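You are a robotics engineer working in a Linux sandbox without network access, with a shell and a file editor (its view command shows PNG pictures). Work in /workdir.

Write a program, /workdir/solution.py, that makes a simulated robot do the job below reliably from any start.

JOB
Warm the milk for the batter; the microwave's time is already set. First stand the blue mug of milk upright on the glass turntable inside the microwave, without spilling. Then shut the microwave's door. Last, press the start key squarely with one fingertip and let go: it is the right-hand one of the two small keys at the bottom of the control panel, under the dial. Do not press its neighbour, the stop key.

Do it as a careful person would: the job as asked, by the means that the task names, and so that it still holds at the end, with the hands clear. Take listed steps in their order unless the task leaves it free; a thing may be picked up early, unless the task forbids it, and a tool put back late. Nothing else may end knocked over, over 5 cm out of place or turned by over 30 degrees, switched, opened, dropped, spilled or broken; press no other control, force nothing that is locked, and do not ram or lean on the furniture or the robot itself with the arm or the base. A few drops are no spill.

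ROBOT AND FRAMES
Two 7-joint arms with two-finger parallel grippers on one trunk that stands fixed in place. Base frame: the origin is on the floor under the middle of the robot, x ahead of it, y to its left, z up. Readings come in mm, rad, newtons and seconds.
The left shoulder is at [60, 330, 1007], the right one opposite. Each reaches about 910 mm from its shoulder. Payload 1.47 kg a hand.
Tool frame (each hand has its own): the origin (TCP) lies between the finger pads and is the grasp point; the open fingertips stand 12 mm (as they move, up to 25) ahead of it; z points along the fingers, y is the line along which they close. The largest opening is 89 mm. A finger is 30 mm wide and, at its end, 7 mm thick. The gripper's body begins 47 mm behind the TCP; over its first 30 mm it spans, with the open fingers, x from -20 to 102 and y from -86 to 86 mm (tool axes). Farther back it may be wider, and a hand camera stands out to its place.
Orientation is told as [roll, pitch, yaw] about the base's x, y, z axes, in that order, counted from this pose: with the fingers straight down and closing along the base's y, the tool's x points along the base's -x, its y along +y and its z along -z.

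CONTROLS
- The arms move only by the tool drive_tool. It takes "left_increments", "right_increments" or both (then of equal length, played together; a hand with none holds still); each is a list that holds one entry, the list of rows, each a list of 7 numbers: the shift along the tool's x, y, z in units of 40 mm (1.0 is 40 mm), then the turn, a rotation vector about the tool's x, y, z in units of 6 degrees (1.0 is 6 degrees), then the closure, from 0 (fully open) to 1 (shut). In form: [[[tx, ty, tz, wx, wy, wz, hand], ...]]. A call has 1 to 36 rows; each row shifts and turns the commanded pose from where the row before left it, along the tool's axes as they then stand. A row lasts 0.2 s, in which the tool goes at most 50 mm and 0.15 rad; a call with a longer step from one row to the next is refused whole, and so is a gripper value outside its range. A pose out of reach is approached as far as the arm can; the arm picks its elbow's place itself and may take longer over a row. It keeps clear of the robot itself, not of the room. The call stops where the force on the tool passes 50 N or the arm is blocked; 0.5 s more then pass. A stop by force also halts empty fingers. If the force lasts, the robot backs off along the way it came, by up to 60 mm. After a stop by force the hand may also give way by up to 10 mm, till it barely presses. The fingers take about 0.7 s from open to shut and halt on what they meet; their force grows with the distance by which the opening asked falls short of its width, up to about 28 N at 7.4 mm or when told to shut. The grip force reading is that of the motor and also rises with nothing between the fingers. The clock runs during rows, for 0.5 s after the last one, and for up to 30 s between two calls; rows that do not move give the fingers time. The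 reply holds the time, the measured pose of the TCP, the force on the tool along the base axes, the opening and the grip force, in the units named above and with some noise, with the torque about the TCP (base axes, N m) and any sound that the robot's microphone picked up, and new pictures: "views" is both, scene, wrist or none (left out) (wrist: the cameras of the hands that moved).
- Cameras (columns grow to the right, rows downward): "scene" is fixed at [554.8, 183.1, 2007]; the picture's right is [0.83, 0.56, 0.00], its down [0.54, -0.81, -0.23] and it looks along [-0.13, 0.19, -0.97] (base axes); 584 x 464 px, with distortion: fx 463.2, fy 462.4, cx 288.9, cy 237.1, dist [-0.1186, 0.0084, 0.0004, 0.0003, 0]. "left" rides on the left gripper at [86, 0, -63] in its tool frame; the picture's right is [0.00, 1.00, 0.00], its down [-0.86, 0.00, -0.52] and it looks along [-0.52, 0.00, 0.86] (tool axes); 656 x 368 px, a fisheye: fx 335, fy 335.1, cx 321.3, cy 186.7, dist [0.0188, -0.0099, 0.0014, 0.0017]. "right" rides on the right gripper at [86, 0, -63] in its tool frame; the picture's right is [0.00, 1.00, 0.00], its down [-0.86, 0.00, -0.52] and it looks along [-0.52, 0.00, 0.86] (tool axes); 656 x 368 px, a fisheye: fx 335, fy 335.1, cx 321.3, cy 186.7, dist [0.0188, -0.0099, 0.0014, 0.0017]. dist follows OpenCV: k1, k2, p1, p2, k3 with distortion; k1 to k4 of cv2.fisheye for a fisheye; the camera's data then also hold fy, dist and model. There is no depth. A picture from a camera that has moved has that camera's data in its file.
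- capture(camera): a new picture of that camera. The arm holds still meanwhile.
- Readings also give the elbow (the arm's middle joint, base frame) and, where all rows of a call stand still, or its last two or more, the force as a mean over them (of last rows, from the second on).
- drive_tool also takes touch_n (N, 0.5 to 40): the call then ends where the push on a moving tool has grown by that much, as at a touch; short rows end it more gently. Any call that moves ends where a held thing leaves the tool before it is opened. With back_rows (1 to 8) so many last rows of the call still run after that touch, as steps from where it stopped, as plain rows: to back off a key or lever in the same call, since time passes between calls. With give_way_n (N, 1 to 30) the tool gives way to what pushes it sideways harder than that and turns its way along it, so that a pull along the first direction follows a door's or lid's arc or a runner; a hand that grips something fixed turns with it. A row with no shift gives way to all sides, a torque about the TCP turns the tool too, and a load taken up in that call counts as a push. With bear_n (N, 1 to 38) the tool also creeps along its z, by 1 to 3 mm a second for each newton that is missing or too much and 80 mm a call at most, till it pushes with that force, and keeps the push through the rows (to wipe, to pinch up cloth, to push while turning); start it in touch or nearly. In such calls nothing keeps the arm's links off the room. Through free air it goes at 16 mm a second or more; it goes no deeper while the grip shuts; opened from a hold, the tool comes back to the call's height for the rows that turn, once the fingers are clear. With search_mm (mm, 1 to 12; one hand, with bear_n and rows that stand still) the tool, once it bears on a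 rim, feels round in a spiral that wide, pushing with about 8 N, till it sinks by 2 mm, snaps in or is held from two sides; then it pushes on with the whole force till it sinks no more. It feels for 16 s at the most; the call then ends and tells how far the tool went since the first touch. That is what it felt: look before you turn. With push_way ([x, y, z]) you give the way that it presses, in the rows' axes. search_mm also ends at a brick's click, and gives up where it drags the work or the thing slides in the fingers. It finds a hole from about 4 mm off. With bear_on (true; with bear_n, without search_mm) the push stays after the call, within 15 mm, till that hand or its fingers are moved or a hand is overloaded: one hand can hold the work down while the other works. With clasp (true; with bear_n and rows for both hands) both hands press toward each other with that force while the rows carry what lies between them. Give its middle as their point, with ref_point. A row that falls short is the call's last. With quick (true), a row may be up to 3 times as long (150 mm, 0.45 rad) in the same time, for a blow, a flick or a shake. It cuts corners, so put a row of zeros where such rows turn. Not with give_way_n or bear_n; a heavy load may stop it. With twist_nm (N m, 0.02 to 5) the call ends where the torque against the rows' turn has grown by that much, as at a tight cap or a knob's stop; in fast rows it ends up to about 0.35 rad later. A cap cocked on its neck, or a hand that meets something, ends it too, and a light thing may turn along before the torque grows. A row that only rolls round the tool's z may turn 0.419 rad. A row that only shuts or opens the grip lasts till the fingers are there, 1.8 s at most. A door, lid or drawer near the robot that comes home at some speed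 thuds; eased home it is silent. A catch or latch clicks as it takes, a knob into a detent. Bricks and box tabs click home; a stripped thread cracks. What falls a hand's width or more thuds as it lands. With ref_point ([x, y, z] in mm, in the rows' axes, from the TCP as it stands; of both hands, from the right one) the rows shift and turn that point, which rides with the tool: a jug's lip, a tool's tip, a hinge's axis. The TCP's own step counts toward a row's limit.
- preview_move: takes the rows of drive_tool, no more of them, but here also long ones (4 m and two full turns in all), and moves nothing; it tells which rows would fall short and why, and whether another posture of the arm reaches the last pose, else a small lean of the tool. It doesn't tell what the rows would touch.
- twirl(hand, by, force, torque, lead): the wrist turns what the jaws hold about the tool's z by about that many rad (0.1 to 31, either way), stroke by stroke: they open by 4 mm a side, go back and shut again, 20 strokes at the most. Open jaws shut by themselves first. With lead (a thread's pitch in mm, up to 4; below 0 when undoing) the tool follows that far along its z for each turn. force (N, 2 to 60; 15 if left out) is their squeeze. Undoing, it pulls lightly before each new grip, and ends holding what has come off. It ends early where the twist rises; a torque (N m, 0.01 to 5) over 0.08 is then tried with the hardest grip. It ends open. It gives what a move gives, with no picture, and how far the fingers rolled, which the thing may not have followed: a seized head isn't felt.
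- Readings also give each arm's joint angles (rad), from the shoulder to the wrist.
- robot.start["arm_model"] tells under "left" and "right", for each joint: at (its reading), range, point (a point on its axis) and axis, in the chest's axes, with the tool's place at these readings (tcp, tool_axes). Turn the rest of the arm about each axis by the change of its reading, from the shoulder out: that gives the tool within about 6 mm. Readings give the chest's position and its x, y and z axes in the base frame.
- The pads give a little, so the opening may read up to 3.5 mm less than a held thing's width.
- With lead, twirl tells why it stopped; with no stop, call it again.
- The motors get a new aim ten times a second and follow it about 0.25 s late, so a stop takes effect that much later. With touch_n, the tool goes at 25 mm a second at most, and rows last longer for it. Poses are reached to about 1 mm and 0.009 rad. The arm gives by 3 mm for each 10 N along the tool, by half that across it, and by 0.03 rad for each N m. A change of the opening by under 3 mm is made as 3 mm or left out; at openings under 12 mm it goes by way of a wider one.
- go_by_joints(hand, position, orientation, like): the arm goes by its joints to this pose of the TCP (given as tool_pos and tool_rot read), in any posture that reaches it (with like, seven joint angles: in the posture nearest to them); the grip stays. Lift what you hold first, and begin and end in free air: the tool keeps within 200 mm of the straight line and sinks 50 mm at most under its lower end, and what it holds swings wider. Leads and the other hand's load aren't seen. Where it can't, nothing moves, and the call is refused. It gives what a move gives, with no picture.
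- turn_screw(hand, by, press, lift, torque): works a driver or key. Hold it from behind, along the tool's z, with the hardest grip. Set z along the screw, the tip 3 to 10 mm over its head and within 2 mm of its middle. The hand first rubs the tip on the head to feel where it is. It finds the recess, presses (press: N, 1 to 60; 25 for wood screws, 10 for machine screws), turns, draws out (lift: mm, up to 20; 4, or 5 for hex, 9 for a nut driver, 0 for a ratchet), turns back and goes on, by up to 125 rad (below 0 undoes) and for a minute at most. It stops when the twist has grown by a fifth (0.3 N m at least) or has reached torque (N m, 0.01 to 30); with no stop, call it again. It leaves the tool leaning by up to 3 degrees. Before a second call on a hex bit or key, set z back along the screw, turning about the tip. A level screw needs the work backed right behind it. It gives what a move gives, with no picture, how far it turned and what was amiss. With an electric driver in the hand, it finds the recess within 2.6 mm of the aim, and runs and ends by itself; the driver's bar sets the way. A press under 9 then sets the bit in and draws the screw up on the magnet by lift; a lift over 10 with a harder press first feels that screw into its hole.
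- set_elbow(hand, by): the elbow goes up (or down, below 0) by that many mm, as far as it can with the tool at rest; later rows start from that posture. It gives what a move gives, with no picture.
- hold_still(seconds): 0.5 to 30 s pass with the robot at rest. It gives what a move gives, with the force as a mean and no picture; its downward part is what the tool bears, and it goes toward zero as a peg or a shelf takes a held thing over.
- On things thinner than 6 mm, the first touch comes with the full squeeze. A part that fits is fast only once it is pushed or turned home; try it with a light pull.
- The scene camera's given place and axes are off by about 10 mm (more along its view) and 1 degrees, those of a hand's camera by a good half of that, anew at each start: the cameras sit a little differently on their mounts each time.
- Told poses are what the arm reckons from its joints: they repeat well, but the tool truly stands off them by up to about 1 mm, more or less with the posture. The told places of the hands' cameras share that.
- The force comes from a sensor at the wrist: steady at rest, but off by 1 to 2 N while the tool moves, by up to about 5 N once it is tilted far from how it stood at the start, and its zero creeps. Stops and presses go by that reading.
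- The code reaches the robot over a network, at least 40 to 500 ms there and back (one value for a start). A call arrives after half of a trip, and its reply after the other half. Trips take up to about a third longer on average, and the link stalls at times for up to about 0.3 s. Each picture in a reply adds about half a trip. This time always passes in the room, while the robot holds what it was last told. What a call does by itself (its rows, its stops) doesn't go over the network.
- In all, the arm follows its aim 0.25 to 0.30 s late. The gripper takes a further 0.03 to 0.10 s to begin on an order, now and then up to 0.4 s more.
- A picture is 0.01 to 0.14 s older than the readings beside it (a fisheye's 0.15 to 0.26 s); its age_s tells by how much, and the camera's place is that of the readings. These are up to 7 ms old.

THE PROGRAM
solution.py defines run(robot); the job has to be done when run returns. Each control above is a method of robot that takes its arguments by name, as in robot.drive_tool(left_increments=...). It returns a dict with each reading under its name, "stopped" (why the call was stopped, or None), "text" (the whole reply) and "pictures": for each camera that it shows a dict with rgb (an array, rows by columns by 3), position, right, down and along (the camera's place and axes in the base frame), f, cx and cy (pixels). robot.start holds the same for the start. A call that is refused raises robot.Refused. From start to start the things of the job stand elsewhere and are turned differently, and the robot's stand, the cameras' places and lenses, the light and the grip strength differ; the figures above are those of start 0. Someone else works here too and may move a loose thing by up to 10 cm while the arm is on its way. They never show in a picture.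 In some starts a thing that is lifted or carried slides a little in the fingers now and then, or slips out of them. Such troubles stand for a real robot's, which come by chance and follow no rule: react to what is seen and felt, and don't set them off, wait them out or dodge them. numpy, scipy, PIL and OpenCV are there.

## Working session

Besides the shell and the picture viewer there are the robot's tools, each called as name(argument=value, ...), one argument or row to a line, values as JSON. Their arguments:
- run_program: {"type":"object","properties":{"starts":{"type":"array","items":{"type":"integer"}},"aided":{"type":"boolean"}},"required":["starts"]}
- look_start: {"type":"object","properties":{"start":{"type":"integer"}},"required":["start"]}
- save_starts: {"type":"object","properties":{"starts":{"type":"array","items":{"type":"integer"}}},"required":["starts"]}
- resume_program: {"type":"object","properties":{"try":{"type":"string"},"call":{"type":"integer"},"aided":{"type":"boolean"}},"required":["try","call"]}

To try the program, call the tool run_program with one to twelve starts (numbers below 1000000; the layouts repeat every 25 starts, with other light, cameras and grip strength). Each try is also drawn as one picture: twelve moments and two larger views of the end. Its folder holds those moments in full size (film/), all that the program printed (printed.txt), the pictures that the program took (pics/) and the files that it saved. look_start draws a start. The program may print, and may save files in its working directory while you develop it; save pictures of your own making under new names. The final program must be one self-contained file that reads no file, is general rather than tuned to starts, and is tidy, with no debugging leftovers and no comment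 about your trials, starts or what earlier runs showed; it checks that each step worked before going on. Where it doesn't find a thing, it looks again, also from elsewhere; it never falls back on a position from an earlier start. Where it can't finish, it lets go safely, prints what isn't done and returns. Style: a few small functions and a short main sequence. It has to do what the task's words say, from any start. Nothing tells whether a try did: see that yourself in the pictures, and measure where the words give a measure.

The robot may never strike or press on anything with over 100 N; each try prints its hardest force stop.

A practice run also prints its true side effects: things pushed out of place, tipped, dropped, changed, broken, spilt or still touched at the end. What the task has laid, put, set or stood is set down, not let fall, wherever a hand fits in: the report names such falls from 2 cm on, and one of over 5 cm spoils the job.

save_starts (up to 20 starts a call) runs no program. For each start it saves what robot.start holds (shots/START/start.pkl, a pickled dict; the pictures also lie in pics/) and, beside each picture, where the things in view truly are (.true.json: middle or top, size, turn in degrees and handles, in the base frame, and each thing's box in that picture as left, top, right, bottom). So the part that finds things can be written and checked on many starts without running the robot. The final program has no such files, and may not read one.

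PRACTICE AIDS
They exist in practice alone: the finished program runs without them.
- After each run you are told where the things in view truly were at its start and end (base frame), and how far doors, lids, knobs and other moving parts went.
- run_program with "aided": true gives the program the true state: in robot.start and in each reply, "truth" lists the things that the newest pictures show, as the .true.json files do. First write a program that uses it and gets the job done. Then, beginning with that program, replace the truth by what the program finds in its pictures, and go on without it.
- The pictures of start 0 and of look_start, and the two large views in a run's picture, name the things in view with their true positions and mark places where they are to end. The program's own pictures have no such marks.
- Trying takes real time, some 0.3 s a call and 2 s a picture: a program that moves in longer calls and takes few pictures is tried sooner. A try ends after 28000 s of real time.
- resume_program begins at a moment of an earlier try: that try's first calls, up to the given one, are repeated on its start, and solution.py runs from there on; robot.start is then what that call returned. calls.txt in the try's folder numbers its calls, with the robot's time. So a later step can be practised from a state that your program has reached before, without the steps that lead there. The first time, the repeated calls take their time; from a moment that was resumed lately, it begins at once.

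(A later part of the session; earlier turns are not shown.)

```bash
cd /workdir; ls -la . src dev | head -120; cat src/10_model.py
```

```text
.:
total 72
drwxr-xr-x  8 agent agent  4096 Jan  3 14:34 .
drwxr-xr-x 22 root  root   4096 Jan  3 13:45 ..
drwxr-xr-x  2 agent agent  4096 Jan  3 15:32 dev
drwxr-xr-x  2 agent agent  4096 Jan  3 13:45 pics
drwxr-xr-x 23 agent agent  4096 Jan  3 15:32 runs
drwxr-xr-x 27 agent agent  4096 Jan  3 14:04 shots
-rw-r--r--  1 agent agent 37163 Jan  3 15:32 solution.py
drwxr-xr-x  2 agent agent  4096 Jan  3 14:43 src
drwxr-xr-x  3 agent agent  4096 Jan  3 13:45 start0

dev:
total 15240
drwxr-xr-x 2 agent agent    4096 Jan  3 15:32 .
drwxr-xr-x 8 agent agent    4096 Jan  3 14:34 ..
-rw-r--r-- 1 agent agent    5355 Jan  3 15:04 aided1.py
-rw-r--r-- 1 agent agent    3528 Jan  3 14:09 base0.py
-rwxr-xr-x 1 agent agent     161 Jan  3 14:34 build.sh
-rw-r--r-- 1 agent agent     929 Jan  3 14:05 common.py
-rw-r--r-- 1 agent agent    2143 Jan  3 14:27 dims.pkl
-rw-r--r-- 1 agent agent    5992 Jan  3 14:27 fitdims.py
-rw-r--r-- 1 agent agent   68680 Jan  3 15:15 hops.npy
-rw-r--r-- 1 agent agent    1298 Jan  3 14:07 kin0.py
-rw-r--r-- 1 agent agent 3596263 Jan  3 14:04 m0.png
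-rw-r--r-- 1 agent agent 2649596 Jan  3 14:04 m18.png
-rw-r--r-- 1 agent agent 3561085 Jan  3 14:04 m9.png
-rw-r--r-- 1 agent agent     622 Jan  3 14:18 mont.py
-rw-r--r-- 1 agent agent    1158 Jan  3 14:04 montage.py
-rw-r--r-- 1 agent agent    2642 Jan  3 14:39 o1.txt
-rw-r--r-- 1 agent agent    2911 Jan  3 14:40 o2.txt
-rw-r--r-- 1 agent agent    1731 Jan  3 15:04 offline.py
-rw-r--r-- 1 agent agent    2555 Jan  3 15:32 probe1.py
-rw-r--r-- 1 agent agent     383 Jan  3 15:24 probe2.py
-rw-r--r-- 1 agent agent   32453 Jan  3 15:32 sol.py
-rw-r--r-- 1 agent agent    2155 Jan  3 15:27 spy.py
-rw-r--r-- 1 agent agent    1338 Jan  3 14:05 t1.py
-rw-r--r-- 1 agent agent     148 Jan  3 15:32 t10.py
-rw-r--r-- 1 agent agent     998 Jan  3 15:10 t11.py
-rw-r--r-- 1 agent agent    1190 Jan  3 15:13 t12.py
-rw-r--r-- 1 agent agent    1132 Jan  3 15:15 t13.py
-rw-r--r-- 1 agent agent     783 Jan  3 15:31 t14.py
-rw-r--r-- 1 agent agent    1501 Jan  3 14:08 t2.py
-rw-r--r-- 1 agent agent    1351 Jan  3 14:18 t3.py
-rw-r--r-- 1 agent agent     835 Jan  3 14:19 t4.py
-rw-r--r-- 1 agent agent    1042 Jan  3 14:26 t5.py
-rw-r--r-- 1 agent agent    2683 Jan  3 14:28 t6.py
-rw-r--r-- 1 agent agent     411 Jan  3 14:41 t7.py
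-rw-r--r-- 1 agent agent    1144 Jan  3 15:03 t8.py
-rw-r--r-- 1 agent agent     405 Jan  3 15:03 t9.py
-rw-r--r-- 1 agent agent 3187596 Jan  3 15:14 z.png
-rw-r--r-- 1 agent agent  536305 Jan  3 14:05 za.png
-rw-r--r-- 1 agent agent  670101 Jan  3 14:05 zb.png
-rw-r--r-- 1 agent agent  663017 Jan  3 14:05 zc.png
-rw-r--r-- 1 agent agent  494543 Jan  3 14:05 zd.png

src:
total 44
drwxr-xr-x 2 agent agent  4096 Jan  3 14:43 .
drwxr-xr-x 8 agent agent  4096 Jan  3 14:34 ..
-rw-r--r-- 1 agent agent 11618 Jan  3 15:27 10_model.py
-rw-r--r-- 1 agent agent 15878 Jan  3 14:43 20_plan.py
-rw-r--r-- 1 agent agent  4957 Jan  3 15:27 40_rig.py
"""Stand the mug of milk on the microwave's turntable, shut the door and press the start key.

The microwave, its door and the mug are found by matching solid models to the pictures. Each step
draws many possible tool paths, follows them with a model of either arm and runs the roomiest one.

Lengths are in mm, angles in rad, poses are 4 x 4 matrices. The oven's frame has its origin on the
floor under the door's hinge, x into the oven and y to the left.
"""
from contextlib import suppress
from dataclasses import dataclass

import cv2
import numpy as np
from scipy.ndimage import map_coordinates
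from scipy.optimize import least_squares
from scipy.spatial.transform import Rotation

RNG = np.random.default_rng(0)
rad = np.radians


class Failed(Exception):
    """A step could not be done."""


# ---------------------------------------------------------------- poses and solids

def shift(x=0.0, y=0.0, z=0.0):
    offset = np.stack(np.broadcast_arrays(x, y, z), -1)
    pose = np.tile(np.eye(4), offset.shape[:-1] + (1, 1))
    pose[..., :3, 3] = offset
    return pose


def turn(axis, angle):
    i, j = {"x": (1, 2), "y": (2, 0), "z": (0, 1)}[axis]
    pose = np.tile(np.eye(4), np.shape(angle) + (1, 1))
    pose[..., i, i] = pose[..., j, j] = np.cos(angle)
    pose[..., j, i], pose[..., i, j] = np.sin(angle), -np.sin(angle)
    return pose


def upright(x, y, z, yaw):
    return shift(x, y, z) @ turn("z", yaw)


def yaw_of(pose):
    return np.arctan2(pose[..., 1, 0], pose[..., 0, 0])


def wrap(angle):
    return (angle + np.pi) % (2 * np.pi) - np.pi


def apply(pose, points):
    return points @ np.swapaxes(pose[..., :3, :3], -1, -2) + pose[..., None, :3, 3]


def tool_pose(position, heading, pitch, roll=0.0):
    """The tool along a heading, pitched down and rolled; with no roll its camera is on top."""
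    level = turn("y", np.pi / 2) @ turn("z", np.pi)
    return upright(*position, heading) @ turn("y", pitch) @ level @ turn("z", roll)


def box(x, y, z):
    """A solid as a row: middle, half sizes, yaw and the radius that rounds it seen from above."""
    spans = np.array([x, y, z], float)
    return [*spans.mean(1), *np.ptp(spans, axis=1) / 2, 0.0, 0.0]


def cylinder(x, y, z, radius):
    return [x, y, np.mean(z), 0.0, 0.0, np.ptp(z) / 2, 0.0, radius]


def placed(solids, pose):
    moved = np.tile(solids, pose.shape[:-2] + (1, 1))
    moved[..., :3] = apply(pose, solids[:, :3])
    moved[..., 6] += yaw_of(pose)[..., None]
    return moved


def joined(*groups):
    batch = np.broadcast_shapes(*(g.shape[:-2] for g in groups))
    return np.concatenate([np.broadcast_to(g, batch + g.shape[-2:]) for g in groups], -2)


def gaps(centres, radii, solids):
    """The gap between every ball and every solid, shaped (..., balls, solids)."""
    solids = np.moveaxis(solids.astype(np.float32)[..., None, :, :], -1, 0)
    x, y, z = np.moveaxis(centres.astype(np.float32)[..., None, :], -1, 0)
    x, y, cos, sin = x - solids[0], y - solids[1], np.cos(solids[6]), np.sin(solids[6])

    def corner(a, b):
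        outside = np.sqrt(np.maximum(a, 0) ** 2 + np.maximum(b, 0) ** 2)
        return outside + np.minimum(np.maximum(a, b), 0)

    flat = corner(abs(cos * x + sin * y) - solids[3], abs(cos * y - sin * x) - solids[4])
    return corner(flat - solids[7], abs(z - solids[2]) - solids[5]) - radii[:, None]


def ball_gaps(centres, radii, other_centres, other_radii):
    squares = ((centres ** 2).sum(-1)[..., None] + (other_centres ** 2).sum(-1)[..., None, :]
               - 2 * centres @ np.swapaxes(other_centres, -1, -2))
    return np.sqrt(np.maximum(squares, 0)) - radii[:, None] - other_radii


def balls(capsules):
    """Rows of x, y, z and radius that fill capsules given as (one end, other end, radius)."""
    rows = []
    for a, b, radius in capsules:
        count = int(np.ceil(np.linalg.norm(np.subtract(a, b)) / max(radius, 11))) + 1
        rows += [[*centre, radius] for centre in np.linspace(a, b, count)]
    return np.array(rows)


# ---------------------------------------------------------------- the kitchen and the mug

COUNTER_Z, COUNTER_EDGE = 910.0, -137.0
TURNTABLE = np.array([195.0, -195.0, 962.0])
START_KEY = np.array([-3.0, -453.5, 959.0])
DOOR_TOP, DOOR_WIDTH, DOOR_OPEN = 1196.0, 373.0, rad(100)
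MUG_RADIUS, MUG_HEIGHT = 39.0, 95.0

PANEL = box((1, 385), (-486, -377), (924, 1198))
KITCHEN = np.array([
    PANEL,
    box((31, 385), (-377, -363), (924, 1198)),           # right wall of the cavity
    box((31, 385), (-27, 1), (924, 1198)),               # left wall
    box((31, 385), (-377, 1), (1172, 1198)),             # roof
    box((31, 385), (-377, 1), (910, 950)),               # floor
    box((355, 385), (-377, 1), (924, 1198)),             # back
    cylinder(*TURNTABLE[:2], (950, TURNTABLE[2]), 151),
    box((-22, 1), (-452, -411), (1047, 1087)),           # dial
    box((-3, 1), (-470, -393), (950, 968)),              # keys
    box((COUNTER_EDGE, 500), (-2000, 20), (0, COUNTER_Z)),
    box((-180, 0), (-2000, 20), (0, 865)),               # handles of the cupboards
    box((-2000, 500), (295, 600), (0, 2500)),            # side wall
    box((440, 800), (-2000, 600), (0, 2500)),            # back wall
    box((13, 365), (-850, -595), (910, 950)),            # mixer: foot, bowl, head
    cylinder(118, -723, (950, 1101), 102),
    box((15, 420), (-800, -655), (1101, 1262)),
    box((80, 440), (-1150, -820), (910, 1200)),          # bowl's handle and paper towel
])
DOOR = np.array([
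    box((0, 28), (-DOOR_WIDTH, 0), (925, DOOR_TOP)),
    box((-46, 0), (-357, -337), (960, 1162)),            # handle
])
MUG = np.array([
    cylinder(0, 0, (0, MUG_HEIGHT), MUG_RADIUS),
    box((MUG_RADIUS, 77), (-7, 7), (20, 87)),            # handle
])
MUG_BALLS = balls([((0, 0, 45), (0, 0, 60), MUG_RADIUS), ((66, 0, 45), (66, 0, 74), 11)])


def door_pose(oven, angle):
    return oven @ turn("z", -np.asarray(angle))


# ---------------------------------------------------------------- the robot's body

SIDE = {"left": -1, "right": 1}
OTHER = {"left": "right", "right": "left"}
SHOULDER = {"left": shift(60, 330, 1007), "right": shift(60, -330, 1007)}
JOINT_OFFSETS = [shift(), shift(), shift(0, 0, 293), shift(52.5), shift(-77.5, 0, 342.5),
                 shift(), shift(-76, 0, 97)]
FLANGE_TO_TOOL = upright(0, 0, 149.8, np.pi)
CAMERA_MOUNT = shift(86, 0, -63) @ turn("y", rad(-31.2))      # looks along its z, x is up
JOINT_LOW = np.array([-2.85, -1.85, -2.85, 0.6, -2.85, -1.57, -2.85])
JOINT_HIGH = np.array([2.85, 1.85, 2.85, 3.07, 2.85, 2.5, 2.85])
OPEN_GAP, FINGER_THICKNESS = 89.0, 7.5
TRUNK = np.array([
    box((-145, 165), (-475, 475), (600, 742)),           # platform
    cylinder(-100, 0, (742, 1400), 40),                  # mast
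    box((-170, 70), (-125, 125), (1370, 1600)),          # head
])
LINK_BALLS = [balls(capsules) for capsules in (          # of the right arm; the left one mirrors it
    [((0, 0, -180), (0, 0, 0), 45), ((0, 30, 0), (0, 60, 0), 44)],
    [((0, 68, 40), (0, 68, 125), 41), ((0, 34, 128), (0, 0, 130), 44), ((0, 0, 170), (0, 0, 170), 42)],
    [((0, 0, -90), (52, 40, 0), 44), ((52, 5, 0), (52, -65, 0), 42)],
    [((-26, -70, 23), (-77, -66, 68), 40), ((-77, -33, 69), (-77, 0, 70), 42),
     ((-77, 0, 110), (-77, 0, 190), 42)],
    [((0, -15, -120), (0, -58, -65), 34), ((0, -56, -30), (0, -54, 0), 37), ((0, -18, 0), (0, 20, 0), 40)],
    [((-38, 6, 0), (-76, 0, 0), 41), ((-76, 0, 35), (-76, 0, 75), 40)],
)]
LINK_OF_BALL = np.concatenate([[link] * len(rows) for link, rows in enumerate(LINK_BALLS)])
LINK_RADII = np.concatenate(LINK_BALLS)[:, 3]


def fingertip_reach(gap):
    return 25 - 13 * (gap / OPEN_GAP) ** 2


def finger_balls(gap):
    y, tip = (gap + FINGER_THICKNESS) / 2, fingertip_reach(gap)
    return balls([((x, side * y, tip - 4), (x, side * y, tip - 34), 4)
                  for side in (1, -1) for x in (-11, 0, 11)])


def palm_balls(gap):
    """The hand without its fingers: knuckles, body, camera on its stalk and the box opposite."""
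    y, tip = gap / 2, fingertip_reach(gap)
    capsules = [((0, -32, -67), (0, 32, -67), 20), ((0, -24, -95), (0, 24, -95), 29),
                ((0, -16, -132), (0, 16, -132), 38), ((88, 0, -68), (88, 0, -68), 21),
                ((70, 0, -85), (40, 0, -112), 9)]
    for side in (1, -1):
        capsules += [((0, side * (y + 11), tip - 46), (0, side * (y + 30), tip - 73), 12),
                     ((0, side * (y / 2 + 12), tip - 58), (0, side * (y / 2 + 12), tip - 58), 10),
                     ((-44, side * 10, -97), (-44, side * 10, -123), 16)]
    return balls(capsules)


def hand_balls(gap):
    return np.vstack([finger_balls(gap), palm_balls(gap)])


def link_poses(hand, q):
    """The poses of the seven links and the tool, shaped (..., 8, 4, 4)."""
    pose, poses = SHOULDER[hand], []
    for i, offset in enumerate(JOINT_OFFSETS):
        joint = turn("y", q[..., i]) if i % 2 else turn("z", SIDE[hand] * q[..., i])
        pose = pose @ offset @ joint
        poses.append(pose)
    return np.stack(poses + [pose @ FLANGE_TO_TOOL], -3)


def tool_at(hand, q):
    return link_poses(hand, q)[..., 7, :, :]


def link_centres(hand, poses):
    return np.concatenate([apply(poses[..., link, :, :], rows[:, :3] * [1, SIDE[hand], 1])
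                           for link, rows in enumerate(LINK_BALLS)], -2)


def arm_balls(hand, q, gap=OPEN_GAP):
    """The centres and radii of the balls that fill an arm with its hand."""
    poses, rows = link_poses(hand, q), hand_balls(gap)
    centres = np.concatenate([link_centres(hand, poses), apply(poses[..., 7, :, :], rows[:, :3])], -2)
    return centres, np.r_[LINK_RADII, rows[:, 3]]


def step_toward(hand, q, goal):
    """One least-motion step of the joints toward a tool pose, and how far off the tool was."""
    lever = 300.0
    poses = link_poses(hand, q)
    tool = poses[:, 7]
    axes = np.stack([poses[:, i, :3, 1] if i % 2 else SIDE[hand] * poses[:, i, :3, 2]
                     for i in range(7)], 1)
    arms = (tool[:, None, :3, 3] - poses[:, :7, :3, 3]) / lever
    rates = np.concatenate([np.cross(axes, arms), axes], 2)
    twist = Rotation.from_matrix(goal[:, :3, :3] @ np.swapaxes(tool[:, :3, :3], 1, 2)).as_rotvec()
    error = np.hstack([(goal[:, :3, 3] - tool[:, :3, 3]) / lever, twist])
    damped = np.swapaxes(rates, 1, 2) @ rates + 1e-4 * np.eye(6)
    step = (rates @ np.linalg.solve(damped, error[..., None]))[..., 0]
    step /= np.maximum(1, abs(step).max(1, keepdims=True) / 0.4)
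    return q + step, np.linalg.norm(error, axis=1) * lever


def follow(hand, q, paths):
    """Joint angles along tool paths (paths, steps, 4, 4) and the numbers of those that work."""
    alive, track = np.arange(len(q)), np.zeros(paths.shape[:2] + (7,))
    for i in range(paths.shape[1]):
        before = q
        for _ in range(3):
            q, miss = step_toward(hand, q, paths[alive, i])
        inside = ((q > JOINT_LOW) & (q < JOINT_HIGH)).all(1)
        works = inside & (miss < 2) & (abs(q - before).max(1) < 0.3)
        alive, q = alive[works], q[works]
        track[alive, i] = q
        if not len(alive):
            break
    return track[alive], alive


def postures(hand, goals, near):
    """For each tool pose a posture that tries to reach it, from a random guess or from near."""
    q = RNG.uniform(JOINT_LOW * [0.6, 0.6, 0.6, 1, 1, 1, 1], JOINT_HIGH * [0.6, 0.6, 0.6, 1, 1, 1, 1],
                    (len(goals), 7))
    q[::3] = near + RNG.normal(0, 0.2, q[::3].shape)
    for _ in range(22):
        q = step_toward(hand, np.clip(q, JOINT_LOW + 0.05, JOINT_HIGH - 0.05), goals)[0]
    return q
```

```bash
cd /workdir; cat src/20_plan.py
```

```text
# ---------------------------------------------------------------- planning

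LIFT = 12.0            # how high the mug is carried over what lies under it
STAND_OFF = 90.0       # how far before the mug a grasp begins
KEY_STAND_OFF = 25.0


@dataclass
class World:
    """What is known of the room and of the arms' postures."""
    oven: np.ndarray
    door: float
    mug: np.ndarray
    q: dict
    rest: dict
    fixtures: np.ndarray

    def solids(self):
        """All that stands still: the kitchen (the control panel first), the trunk, the camera."""
        return joined(placed(KITCHEN, self.oven), self.fixtures)

    def all_solids(self):
        mug = [] if self.mug is None else [placed(MUG, self.mug)]
        return joined(self.solids(), placed(DOOR, door_pose(self.oven, self.door)), *mug)


@dataclass
class Options:
    """Tool paths (paths, steps, 4, 4) to choose from, with what a choice has to mind."""
    paths: np.ndarray
    costs: np.ndarray
    gap: float
    movers: np.ndarray     # the door and the mug at each step, as (paths, steps, solids, 8)
    touched: list          # those of the movers that the fingers are meant to touch


@dataclass
class Plan:
    hand: str
    start: np.ndarray
    path: np.ndarray
    index: int
    cost: float


def crowding(gap, least, scale):
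    """A cost that grows as a gap narrows and is infinite under the least one."""
    return np.where(gap < least, np.inf, np.exp(-(np.maximum(gap, least) - least) / scale))


def arm_room(hand, q, gap, solids, other_q):
    """The narrowest gap of an arm's links to the solids, and of the arm to the robot itself."""
    centres, radii = arm_balls(hand, q, gap)
    links, moving = slice(0, len(LINK_RADII)), np.flatnonzero(LINK_OF_BALL > 0)
    rank = np.r_[LINK_OF_BALL, np.full(len(radii) - len(LINK_RADII), 7)]
    room = gaps(centres[..., links, :], radii[links], solids)
    room = np.minimum(room[..., moving, :].min((-1, -2)), room.min((-1, -2)) + 10)
    bulky = radii > 10
    centres, radii, rank = centres[..., bulky, :], radii[bulky], rank[bulky]
    others = arm_balls(OTHER[hand], other_q)
    to_other = ball_gaps(centres, radii, others[0][others[1] > 10], others[1][others[1] > 10])
    to_self = ball_gaps(centres, radii, centres, radii)[..., rank[:, None] - rank >= 3]
    return room, np.minimum(to_other.min((-1, -2)) - 25, to_self.min(-1) + 10)


def hand_cost(world, options, index):
    """How crowded the hand is along one of the paths."""
    path, fingers, palm = options.paths[index], finger_balls(options.gap), palm_balls(options.gap)
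    solids = joined(options.movers[index], world.solids())
    finger_room = gaps(apply(path, fingers[:, :3]), fingers[:, 3], solids).min((0, 1))
    finger_room[options.touched] = np.inf
    palm_room = gaps(apply(path, palm[:, :3]), palm[:, 3], solids).min((0, 1))
    return crowding(np.minimum(finger_room, palm_room), 4, 6).sum()


def arm_cost(world, hand, track, options, index):
    """How crowded and how near its joints' limits the arm is along one of the paths."""
    solids = joined(options.movers[index], world.solids())
    room, self_room = arm_room(hand, track, options.gap, solids, world.rest[OTHER[hand]])
    leeway = np.minimum(track - JOINT_LOW, JOINT_HIGH - track).min()
    return (2 * crowding(room.min(), 12, 15) + crowding(self_room.min(), 20, 15)
            + 2 * np.exp(-leeway / 0.13))


def choose(world, options, hands=("left", "right"), tries=2500, shortlist=150):
    """The best of the options with the hand and the posture to begin it in, or None."""
    costs = np.array([cost + hand_cost(world, options, i) if np.isfinite(cost) else cost
                      for i, cost in enumerate(options.costs)])
    best = None
    for hand in hands:
        wrists = apply(options.paths, np.array([[0, 0, -247.0]]))[..., 0, :]
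        reach = np.linalg.norm(wrists - SHOULDER[hand][:3, 3], axis=-1).max(1)
        usable = np.flatnonzero(np.isfinite(costs) & (reach < 720))
        if not len(usable):
            continue
        picks = np.resize(usable, tries)
        starts = postures(hand, options.paths[picks, 0], world.q[hand])
        tracks, alive = follow(hand, starts, options.paths[picks])
        picks = picks[alive]
        travel = 0.06 * np.linalg.norm(tracks[:, 0] - world.q[hand], axis=1)
        lower_bounds = costs[picks] + travel
        checked = 0
        for k in np.argsort(lower_bounds):
            if best and (lower_bounds[k] > best.cost or checked > shortlist):
                break
            cost = lower_bounds[k] + arm_cost(world, hand, tracks[k], options, picks[k])
            checked += np.isfinite(cost)
            if cost < (best.cost if best else np.inf):
                best = Plan(hand, tracks[k, 0], options.paths[picks[k]], picks[k], cost)
    return best


def through(waypoints, steps):
    """Rows of numbers that pass through the waypoints, in so many steps from each to the next."""
    points = [np.stack(np.broadcast_arrays(*point), -1) for point in waypoints]
    points = np.broadcast_arrays(*points)
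    legs = [np.linspace(a, b, n + 1)[1:] for a, b, n in zip(points, points[1:], steps)]
    return np.moveaxis(np.concatenate([points[0][None]] + legs), 0, -2)


# A carry passes these marks: its first pose, the grasp, the hover over the goal, the release.
APPROACH_STEPS, CARRY_STEPS, LEAVE_STEPS = [3], [1, 2, 14, 3, 8, 1], [3, 7]
GRASP = sum(APPROACH_STEPS)
RELEASE = GRASP + sum(CARRY_STEPS)


def grip_pose(way):
    """The tool over the foot of the mug, with x along the tool's heading."""
    return tool_pose((-way["back"], 0, MUG_HEIGHT - way["depth"]), 0, way["pitch"], way["roll"])


def draw_grasps(world, count, highest_pitch):
    """Random grasps round the mug's body in which the hand misses the handle and the room."""
    draw = lambda low, high: RNG.uniform(low, high, 12 * count)
    pitch = np.minimum(draw(rad(2), highest_pitch), np.pi / 2)
    steep = pitch > rad(65)
    way = dict(pitch=pitch, roll=np.pi * steep * (draw(0, 1) < 0.5), back=draw(0, 6) * np.cos(pitch),
               depth=np.where(pitch < rad(25), draw(28, 42), draw(18, 28)),
               heading=rad(draw(-90, 90)) * np.where(steep, 2, 1))
    tools = upright(*world.mug[:3, 3], yaw_of(world.oven) + way["heading"]) @ grip_pose(way)
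    rows = hand_balls(OPEN_GAP)
    room = np.concatenate([gaps(apply(some, rows[:, :3]), rows[:, 3], world.all_solids()).min((1, 2))
                           for some in np.array_split(tools, 12)])
    return {name: values[room > 4][:count] for name, values in way.items()}


def draw_insertions(world, count):
    """Ways to take the mug with a near level hand and stand it on the turntable."""
    way = draw_grasps(world, count, rad(24))
    draw = lambda low, high: RNG.uniform(low, high, len(way["pitch"]))
    short, aside = 75 * draw(0, 1) ** 2, draw(-15, 15)
    return dict(way, last_heading=rad(draw(-30, 35)), lane=draw(-98, -65), slant=draw(-50, 30),
                x=TURNTABLE[0] - short, y=TURNTABLE[1] + aside, z=TURNTABLE[2] + 0 * short,
                cost=(np.hypot(short, aside) / 45) ** 2)


def draw_regrasps(world, count):
    """Ways to set the mug down nearer to the oven's mouth, its handle turned toward the oven."""
    way = draw_grasps(world, count, rad(105))
    draw = lambda low, high: RNG.uniform(low, high, len(way["pitch"]))
    mug = np.linalg.inv(world.oven) @ world.mug
    swing = wrap(rad(draw(-40, 40)) - yaw_of(mug)) * np.minimum(draw(0.2, 1.6), 1)
    y = np.where(draw(0, 1) < 0.5, draw(-300, -170), mug[1, 3] + draw(0, 1) * (-240 - mug[1, 3]))
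    askew = np.maximum(abs(wrap(yaw_of(mug) + swing)) - rad(20), 0)
    return dict(way, last_heading=way["heading"] + swing, lane=draw(-98, -65), slant=0 * y,
                x=draw(-90, -50), y=y, z=COUNTER_Z + 0 * y, cost=(askew / rad(35)) ** 2 + abs(y + 230) / 150)


def carry_options(world, way):
    """The tool's paths for such ways: approach, carry the mug low along the counter, leave."""
    mug = np.linalg.inv(world.oven) @ world.mug
    (x, y, z), first, last = mug[:3, 3], way["heading"], way["last_heading"]
    goal_x, goal_y, goal_z, lane = way["x"], way["y"], way["z"], way["lane"]
    front_y, inside = goal_y + way["slant"], goal_z > COUNTER_Z
    front_x = np.where(inside, lane, goal_x)
    spots = through([
        (x, y, z, first, STAND_OFF), (x, y, z, first, 0), (x, y, z + LIFT, first, 0),
        (lane, y, z + LIFT, first, 0), (lane, front_y, COUNTER_Z + LIFT, last, 0),
        (front_x, front_y, goal_z + LIFT, last, 0), (goal_x, goal_y, goal_z + LIFT, last, 0),
        (goal_x, goal_y, goal_z, last, 0), (goal_x, goal_y, goal_z, last, STAND_OFF * (1 - 0.4 * inside)),
        (front_x + 60 * inside, front_y, goal_z + 10, last, STAND_OFF),
    ], APPROACH_STEPS + CARRY_STEPS + LEAVE_STEPS)
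    foot = world.oven @ upright(*np.moveaxis(spots[..., :4], -1, 0))
    paths = foot @ grip_pose(way)[:, None] @ shift(z=-spots[..., 4])
    mugs = foot @ turn("z", yaw_of(mug) - first)[:, None]
    mugs[:, RELEASE:] = mugs[:, RELEASE, None]
    door = placed(DOOR, door_pose(world.oven, world.door))
    carried = apply(mugs[:, GRASP + 2:RELEASE], MUG_BALLS[:, :3])
    room = np.array([gaps(centres, MUG_BALLS[:, 3], joined(world.solids(), door)).min()
                     for centres in carried])
    costs = way["cost"] + crowding(room, 5, 5)
    return Options(paths, costs, OPEN_GAP, joined(placed(MUG, mugs), door), [0])


def door_options(world, last_angle, count):
    """Ways to swing the door to an angle with the shut fingers on its outer face."""
    draw = lambda low, high: RNG.uniform(low, high, count)
    first_angle = world.door
    if last_angle > 0:
        radius, height = draw(170, 320), draw(1160, 1176)
        pitch, roll = rad(draw(10, 90)), rad(90) * RNG.integers(-2, 3, count)
        first = rad(draw(-150, 120))
        last = first + draw(0, 1) * (first_angle - last_angle)
    else:
        radius, height = draw(250, 305), draw(1100, 1176)
        pitch, roll = rad(draw(0, 35)), rad(90) * RNG.integers(-1, 2, count)
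        last = rad(draw(-35, 30))
        first = last - draw(0, 1) * first_angle
    spots = through([(first_angle, first, 50), (first_angle, first, 0), (last_angle, last, 0),
                     (last_angle, last, 55)], [2, 20, 2])
    angle, heading, away = np.moveaxis(spots, -1, 0)
    tools = tool_pose((0, -radius[:, None], height[:, None]), heading + angle, pitch[:, None], roll[:, None])
    tools = tools @ shift(z=-fingertip_reach(0))
    fingers = finger_balls(0)
    centres = apply(tools, fingers[:, :3])
    foremost = np.where(centres[..., 2] < DOOR_TOP, centres[..., 0] + fingers[:, 3], -np.inf).max(-1)
    doors = door_pose(world.oven, angle)
    paths = doors @ shift(-foremost - away) @ tools
    costs = (320 - radius) / 300
    return Options(paths, costs, 0.0, joined(placed(DOOR, doors), placed(MUG, world.mug)), [0])


def key_options(world, count):
    """Ways to meet the start key head on with one finger of the open hand.

    The hand is rolled, so that it clears the counter and its other finger passes beside the oven.
    """
    draw = lambda low, high: RNG.uniform(low, high, count)
    leaning = draw(0, 1)
    heading, pitch = rad(draw(-14, 14)) * leaning, rad(draw(0, 16)) * leaning
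    turned = tool_pose((0, 0, 0), heading, pitch, rad(draw(-50, -22)))
    tip = np.array([(x, -y - OPEN_GAP / 2, fingertip_reach(OPEN_GAP))
                    for x in (-11, 11) for y in (1, FINGER_THICKNESS - 1)])
    corners = apply(turned, tip)
    weights = np.exp(corners[..., :1] - corners[..., :1].max(1, keepdims=True))
    contact = (corners * weights).sum(1) / weights.sum(1)
    contact[:, 0] = corners[..., 0].max(1)
    paths = (world.oven @ shift(-np.linspace(KEY_STAND_OFF, 0, 4))
             @ (shift(*(START_KEY - contact).T) @ turned)[:, None])
    movers = placed(DOOR, door_pose(world.oven, np.zeros(paths.shape[:2])))
    panel, keys = len(DOOR), len(DOOR) + 8
    return Options(paths, (heading ** 2 + pitch ** 2) / rad(7) ** 2, OPEN_GAP, movers, [panel, keys])


def view_options(world, target, distance, elevation, count, heading=0.0):
    """Poses from which a hand's camera sees a point of the oven's frame, near the view asked for."""
    off = RNG.normal(0, 1, (3, count))
    distance = distance * np.exp(0.17 * off[0])
    heading, elevation = heading + rad(22) * off[1], elevation + rad(10) * off[2]
    eye = tool_pose(target, heading, elevation) @ shift(z=-distance) @ turn("y", rad(-6))
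    paths = (world.oven @ eye @ np.linalg.inv(CAMERA_MOUNT))[:, None]
    rows = hand_balls(OPEN_GAP)
    room = gaps(apply(paths[:, 0], rows[:, :3]), rows[:, 3], world.all_solids()).min((1, 2))
    sight = apply(world.oven @ eye, np.linspace((0, 0, 0), (0, 0, 0.8), 20) * distance[:, None, None])
    sight_room = gaps(sight, np.zeros(20), world.all_solids()).min((1, 2))
    costs = (off ** 2).sum(0) / 3 + crowding(room, 45, 20) + crowding(sight_room, 15, 30)
    movers = world.all_solids()[len(world.solids()):]
    return Options(paths, costs, OPEN_GAP, np.tile(movers, (count, 1, 1, 1)), [])


def rest_posture(world, hand):
    """A posture with the arm folded up and back, out of the other arm's and the door's way."""
    q = np.tile([0.0, -0.9, 0.0, 1.7, 0.0, -0.5, 0.0], (105, 1))
    q[:, 0], q[:, 6] = np.linspace(-2.6, 2.6, len(q)), np.clip(world.q[hand][6], -1.2, 1.2)
    centres, radii = arm_balls(hand, q)
    room = gaps(centres, radii, world.all_solids()).min((1, 2))
    swings = placed(DOOR, door_pose(world.oven, np.linspace(0, world.door, 40))).reshape(-1, 8)
    swing_room = gaps(centres, radii, swings).min((1, 2))
    return q[np.argmax(np.minimum(room, 70) + 5 * np.minimum(swing_room, 60) - 4 * abs(q[:, 0] + 0.3))]


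def free_room(world, hand, q, gap):
    """The narrowest gap round an arm that moves freely, for each posture."""
    solids, rows = world.all_solids(), hand_balls(gap)
    room, self_room = arm_room(hand, q, gap, solids, world.q[OTHER[hand]])
    hand_room = gaps(apply(tool_at(hand, q), rows[:, :3]), rows[:, 3], solids).min((-1, -2))
    return np.minimum(np.minimum(room, self_room), hand_room)


def find_route(world, hand, goal, gap, margin=35.0):
    """Postures from the present one to the goal with free straight ways between them, or None."""
    ends = np.array([world.q[hand], goal])
    end_room = free_room(world, hand, ends, gap) - 3

    def is_free(a, b):
        q = np.linspace(a, b, int(abs(b - a).max() / 0.04) + 2)
        from_ends = abs(q[:, None] - ends).max(2)
        needed = np.minimum((end_room + 40 * np.maximum(from_ends - 0.1, 0)).min(1), margin)
        return all((free_room(world, hand, q[k::4], gap) >= needed[k::4]).all() for k in (0, 2, 1, 3)
                   if k < len(q))

    trees, route = [[[ends[0]]], [[ends[1]]]], None
    for attempt in range(1500):
        grown, other = trees[attempt % 2], trees[1 - attempt % 2]
        nearest = lambda tree, q: min(tree, key=lambda branch: ((branch[-1] - q) ** 2).sum())
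        if attempt:
            aim = np.clip(ends[RNG.integers(2)] + RNG.normal(0, RNG.uniform(0.2, 1.5), 7),
                          JOINT_LOW, JOINT_HIGH)
            branch = nearest(grown, aim)
            new = branch[-1] + (aim - branch[-1]) / max(1, abs(aim - branch[-1]).max() / 0.7)
            if not is_free(branch[-1], new):
                continue
            grown.append(branch + [new])
        bridge = nearest(other, grown[-1][-1])
        if is_free(grown[-1][-1], bridge[-1]):
            route = (grown[-1] + bridge[::-1])[::-1 if attempt % 2 else 1]
            break
    if route is None:
        return None
    short, at = [route[0]], 0
    while at < len(route) - 1:
        at = next(k for k in range(len(route) - 1, at, -1) if k == at + 1 or is_free(route[at], route[k]))
        short.append(route[at])
    return short
```

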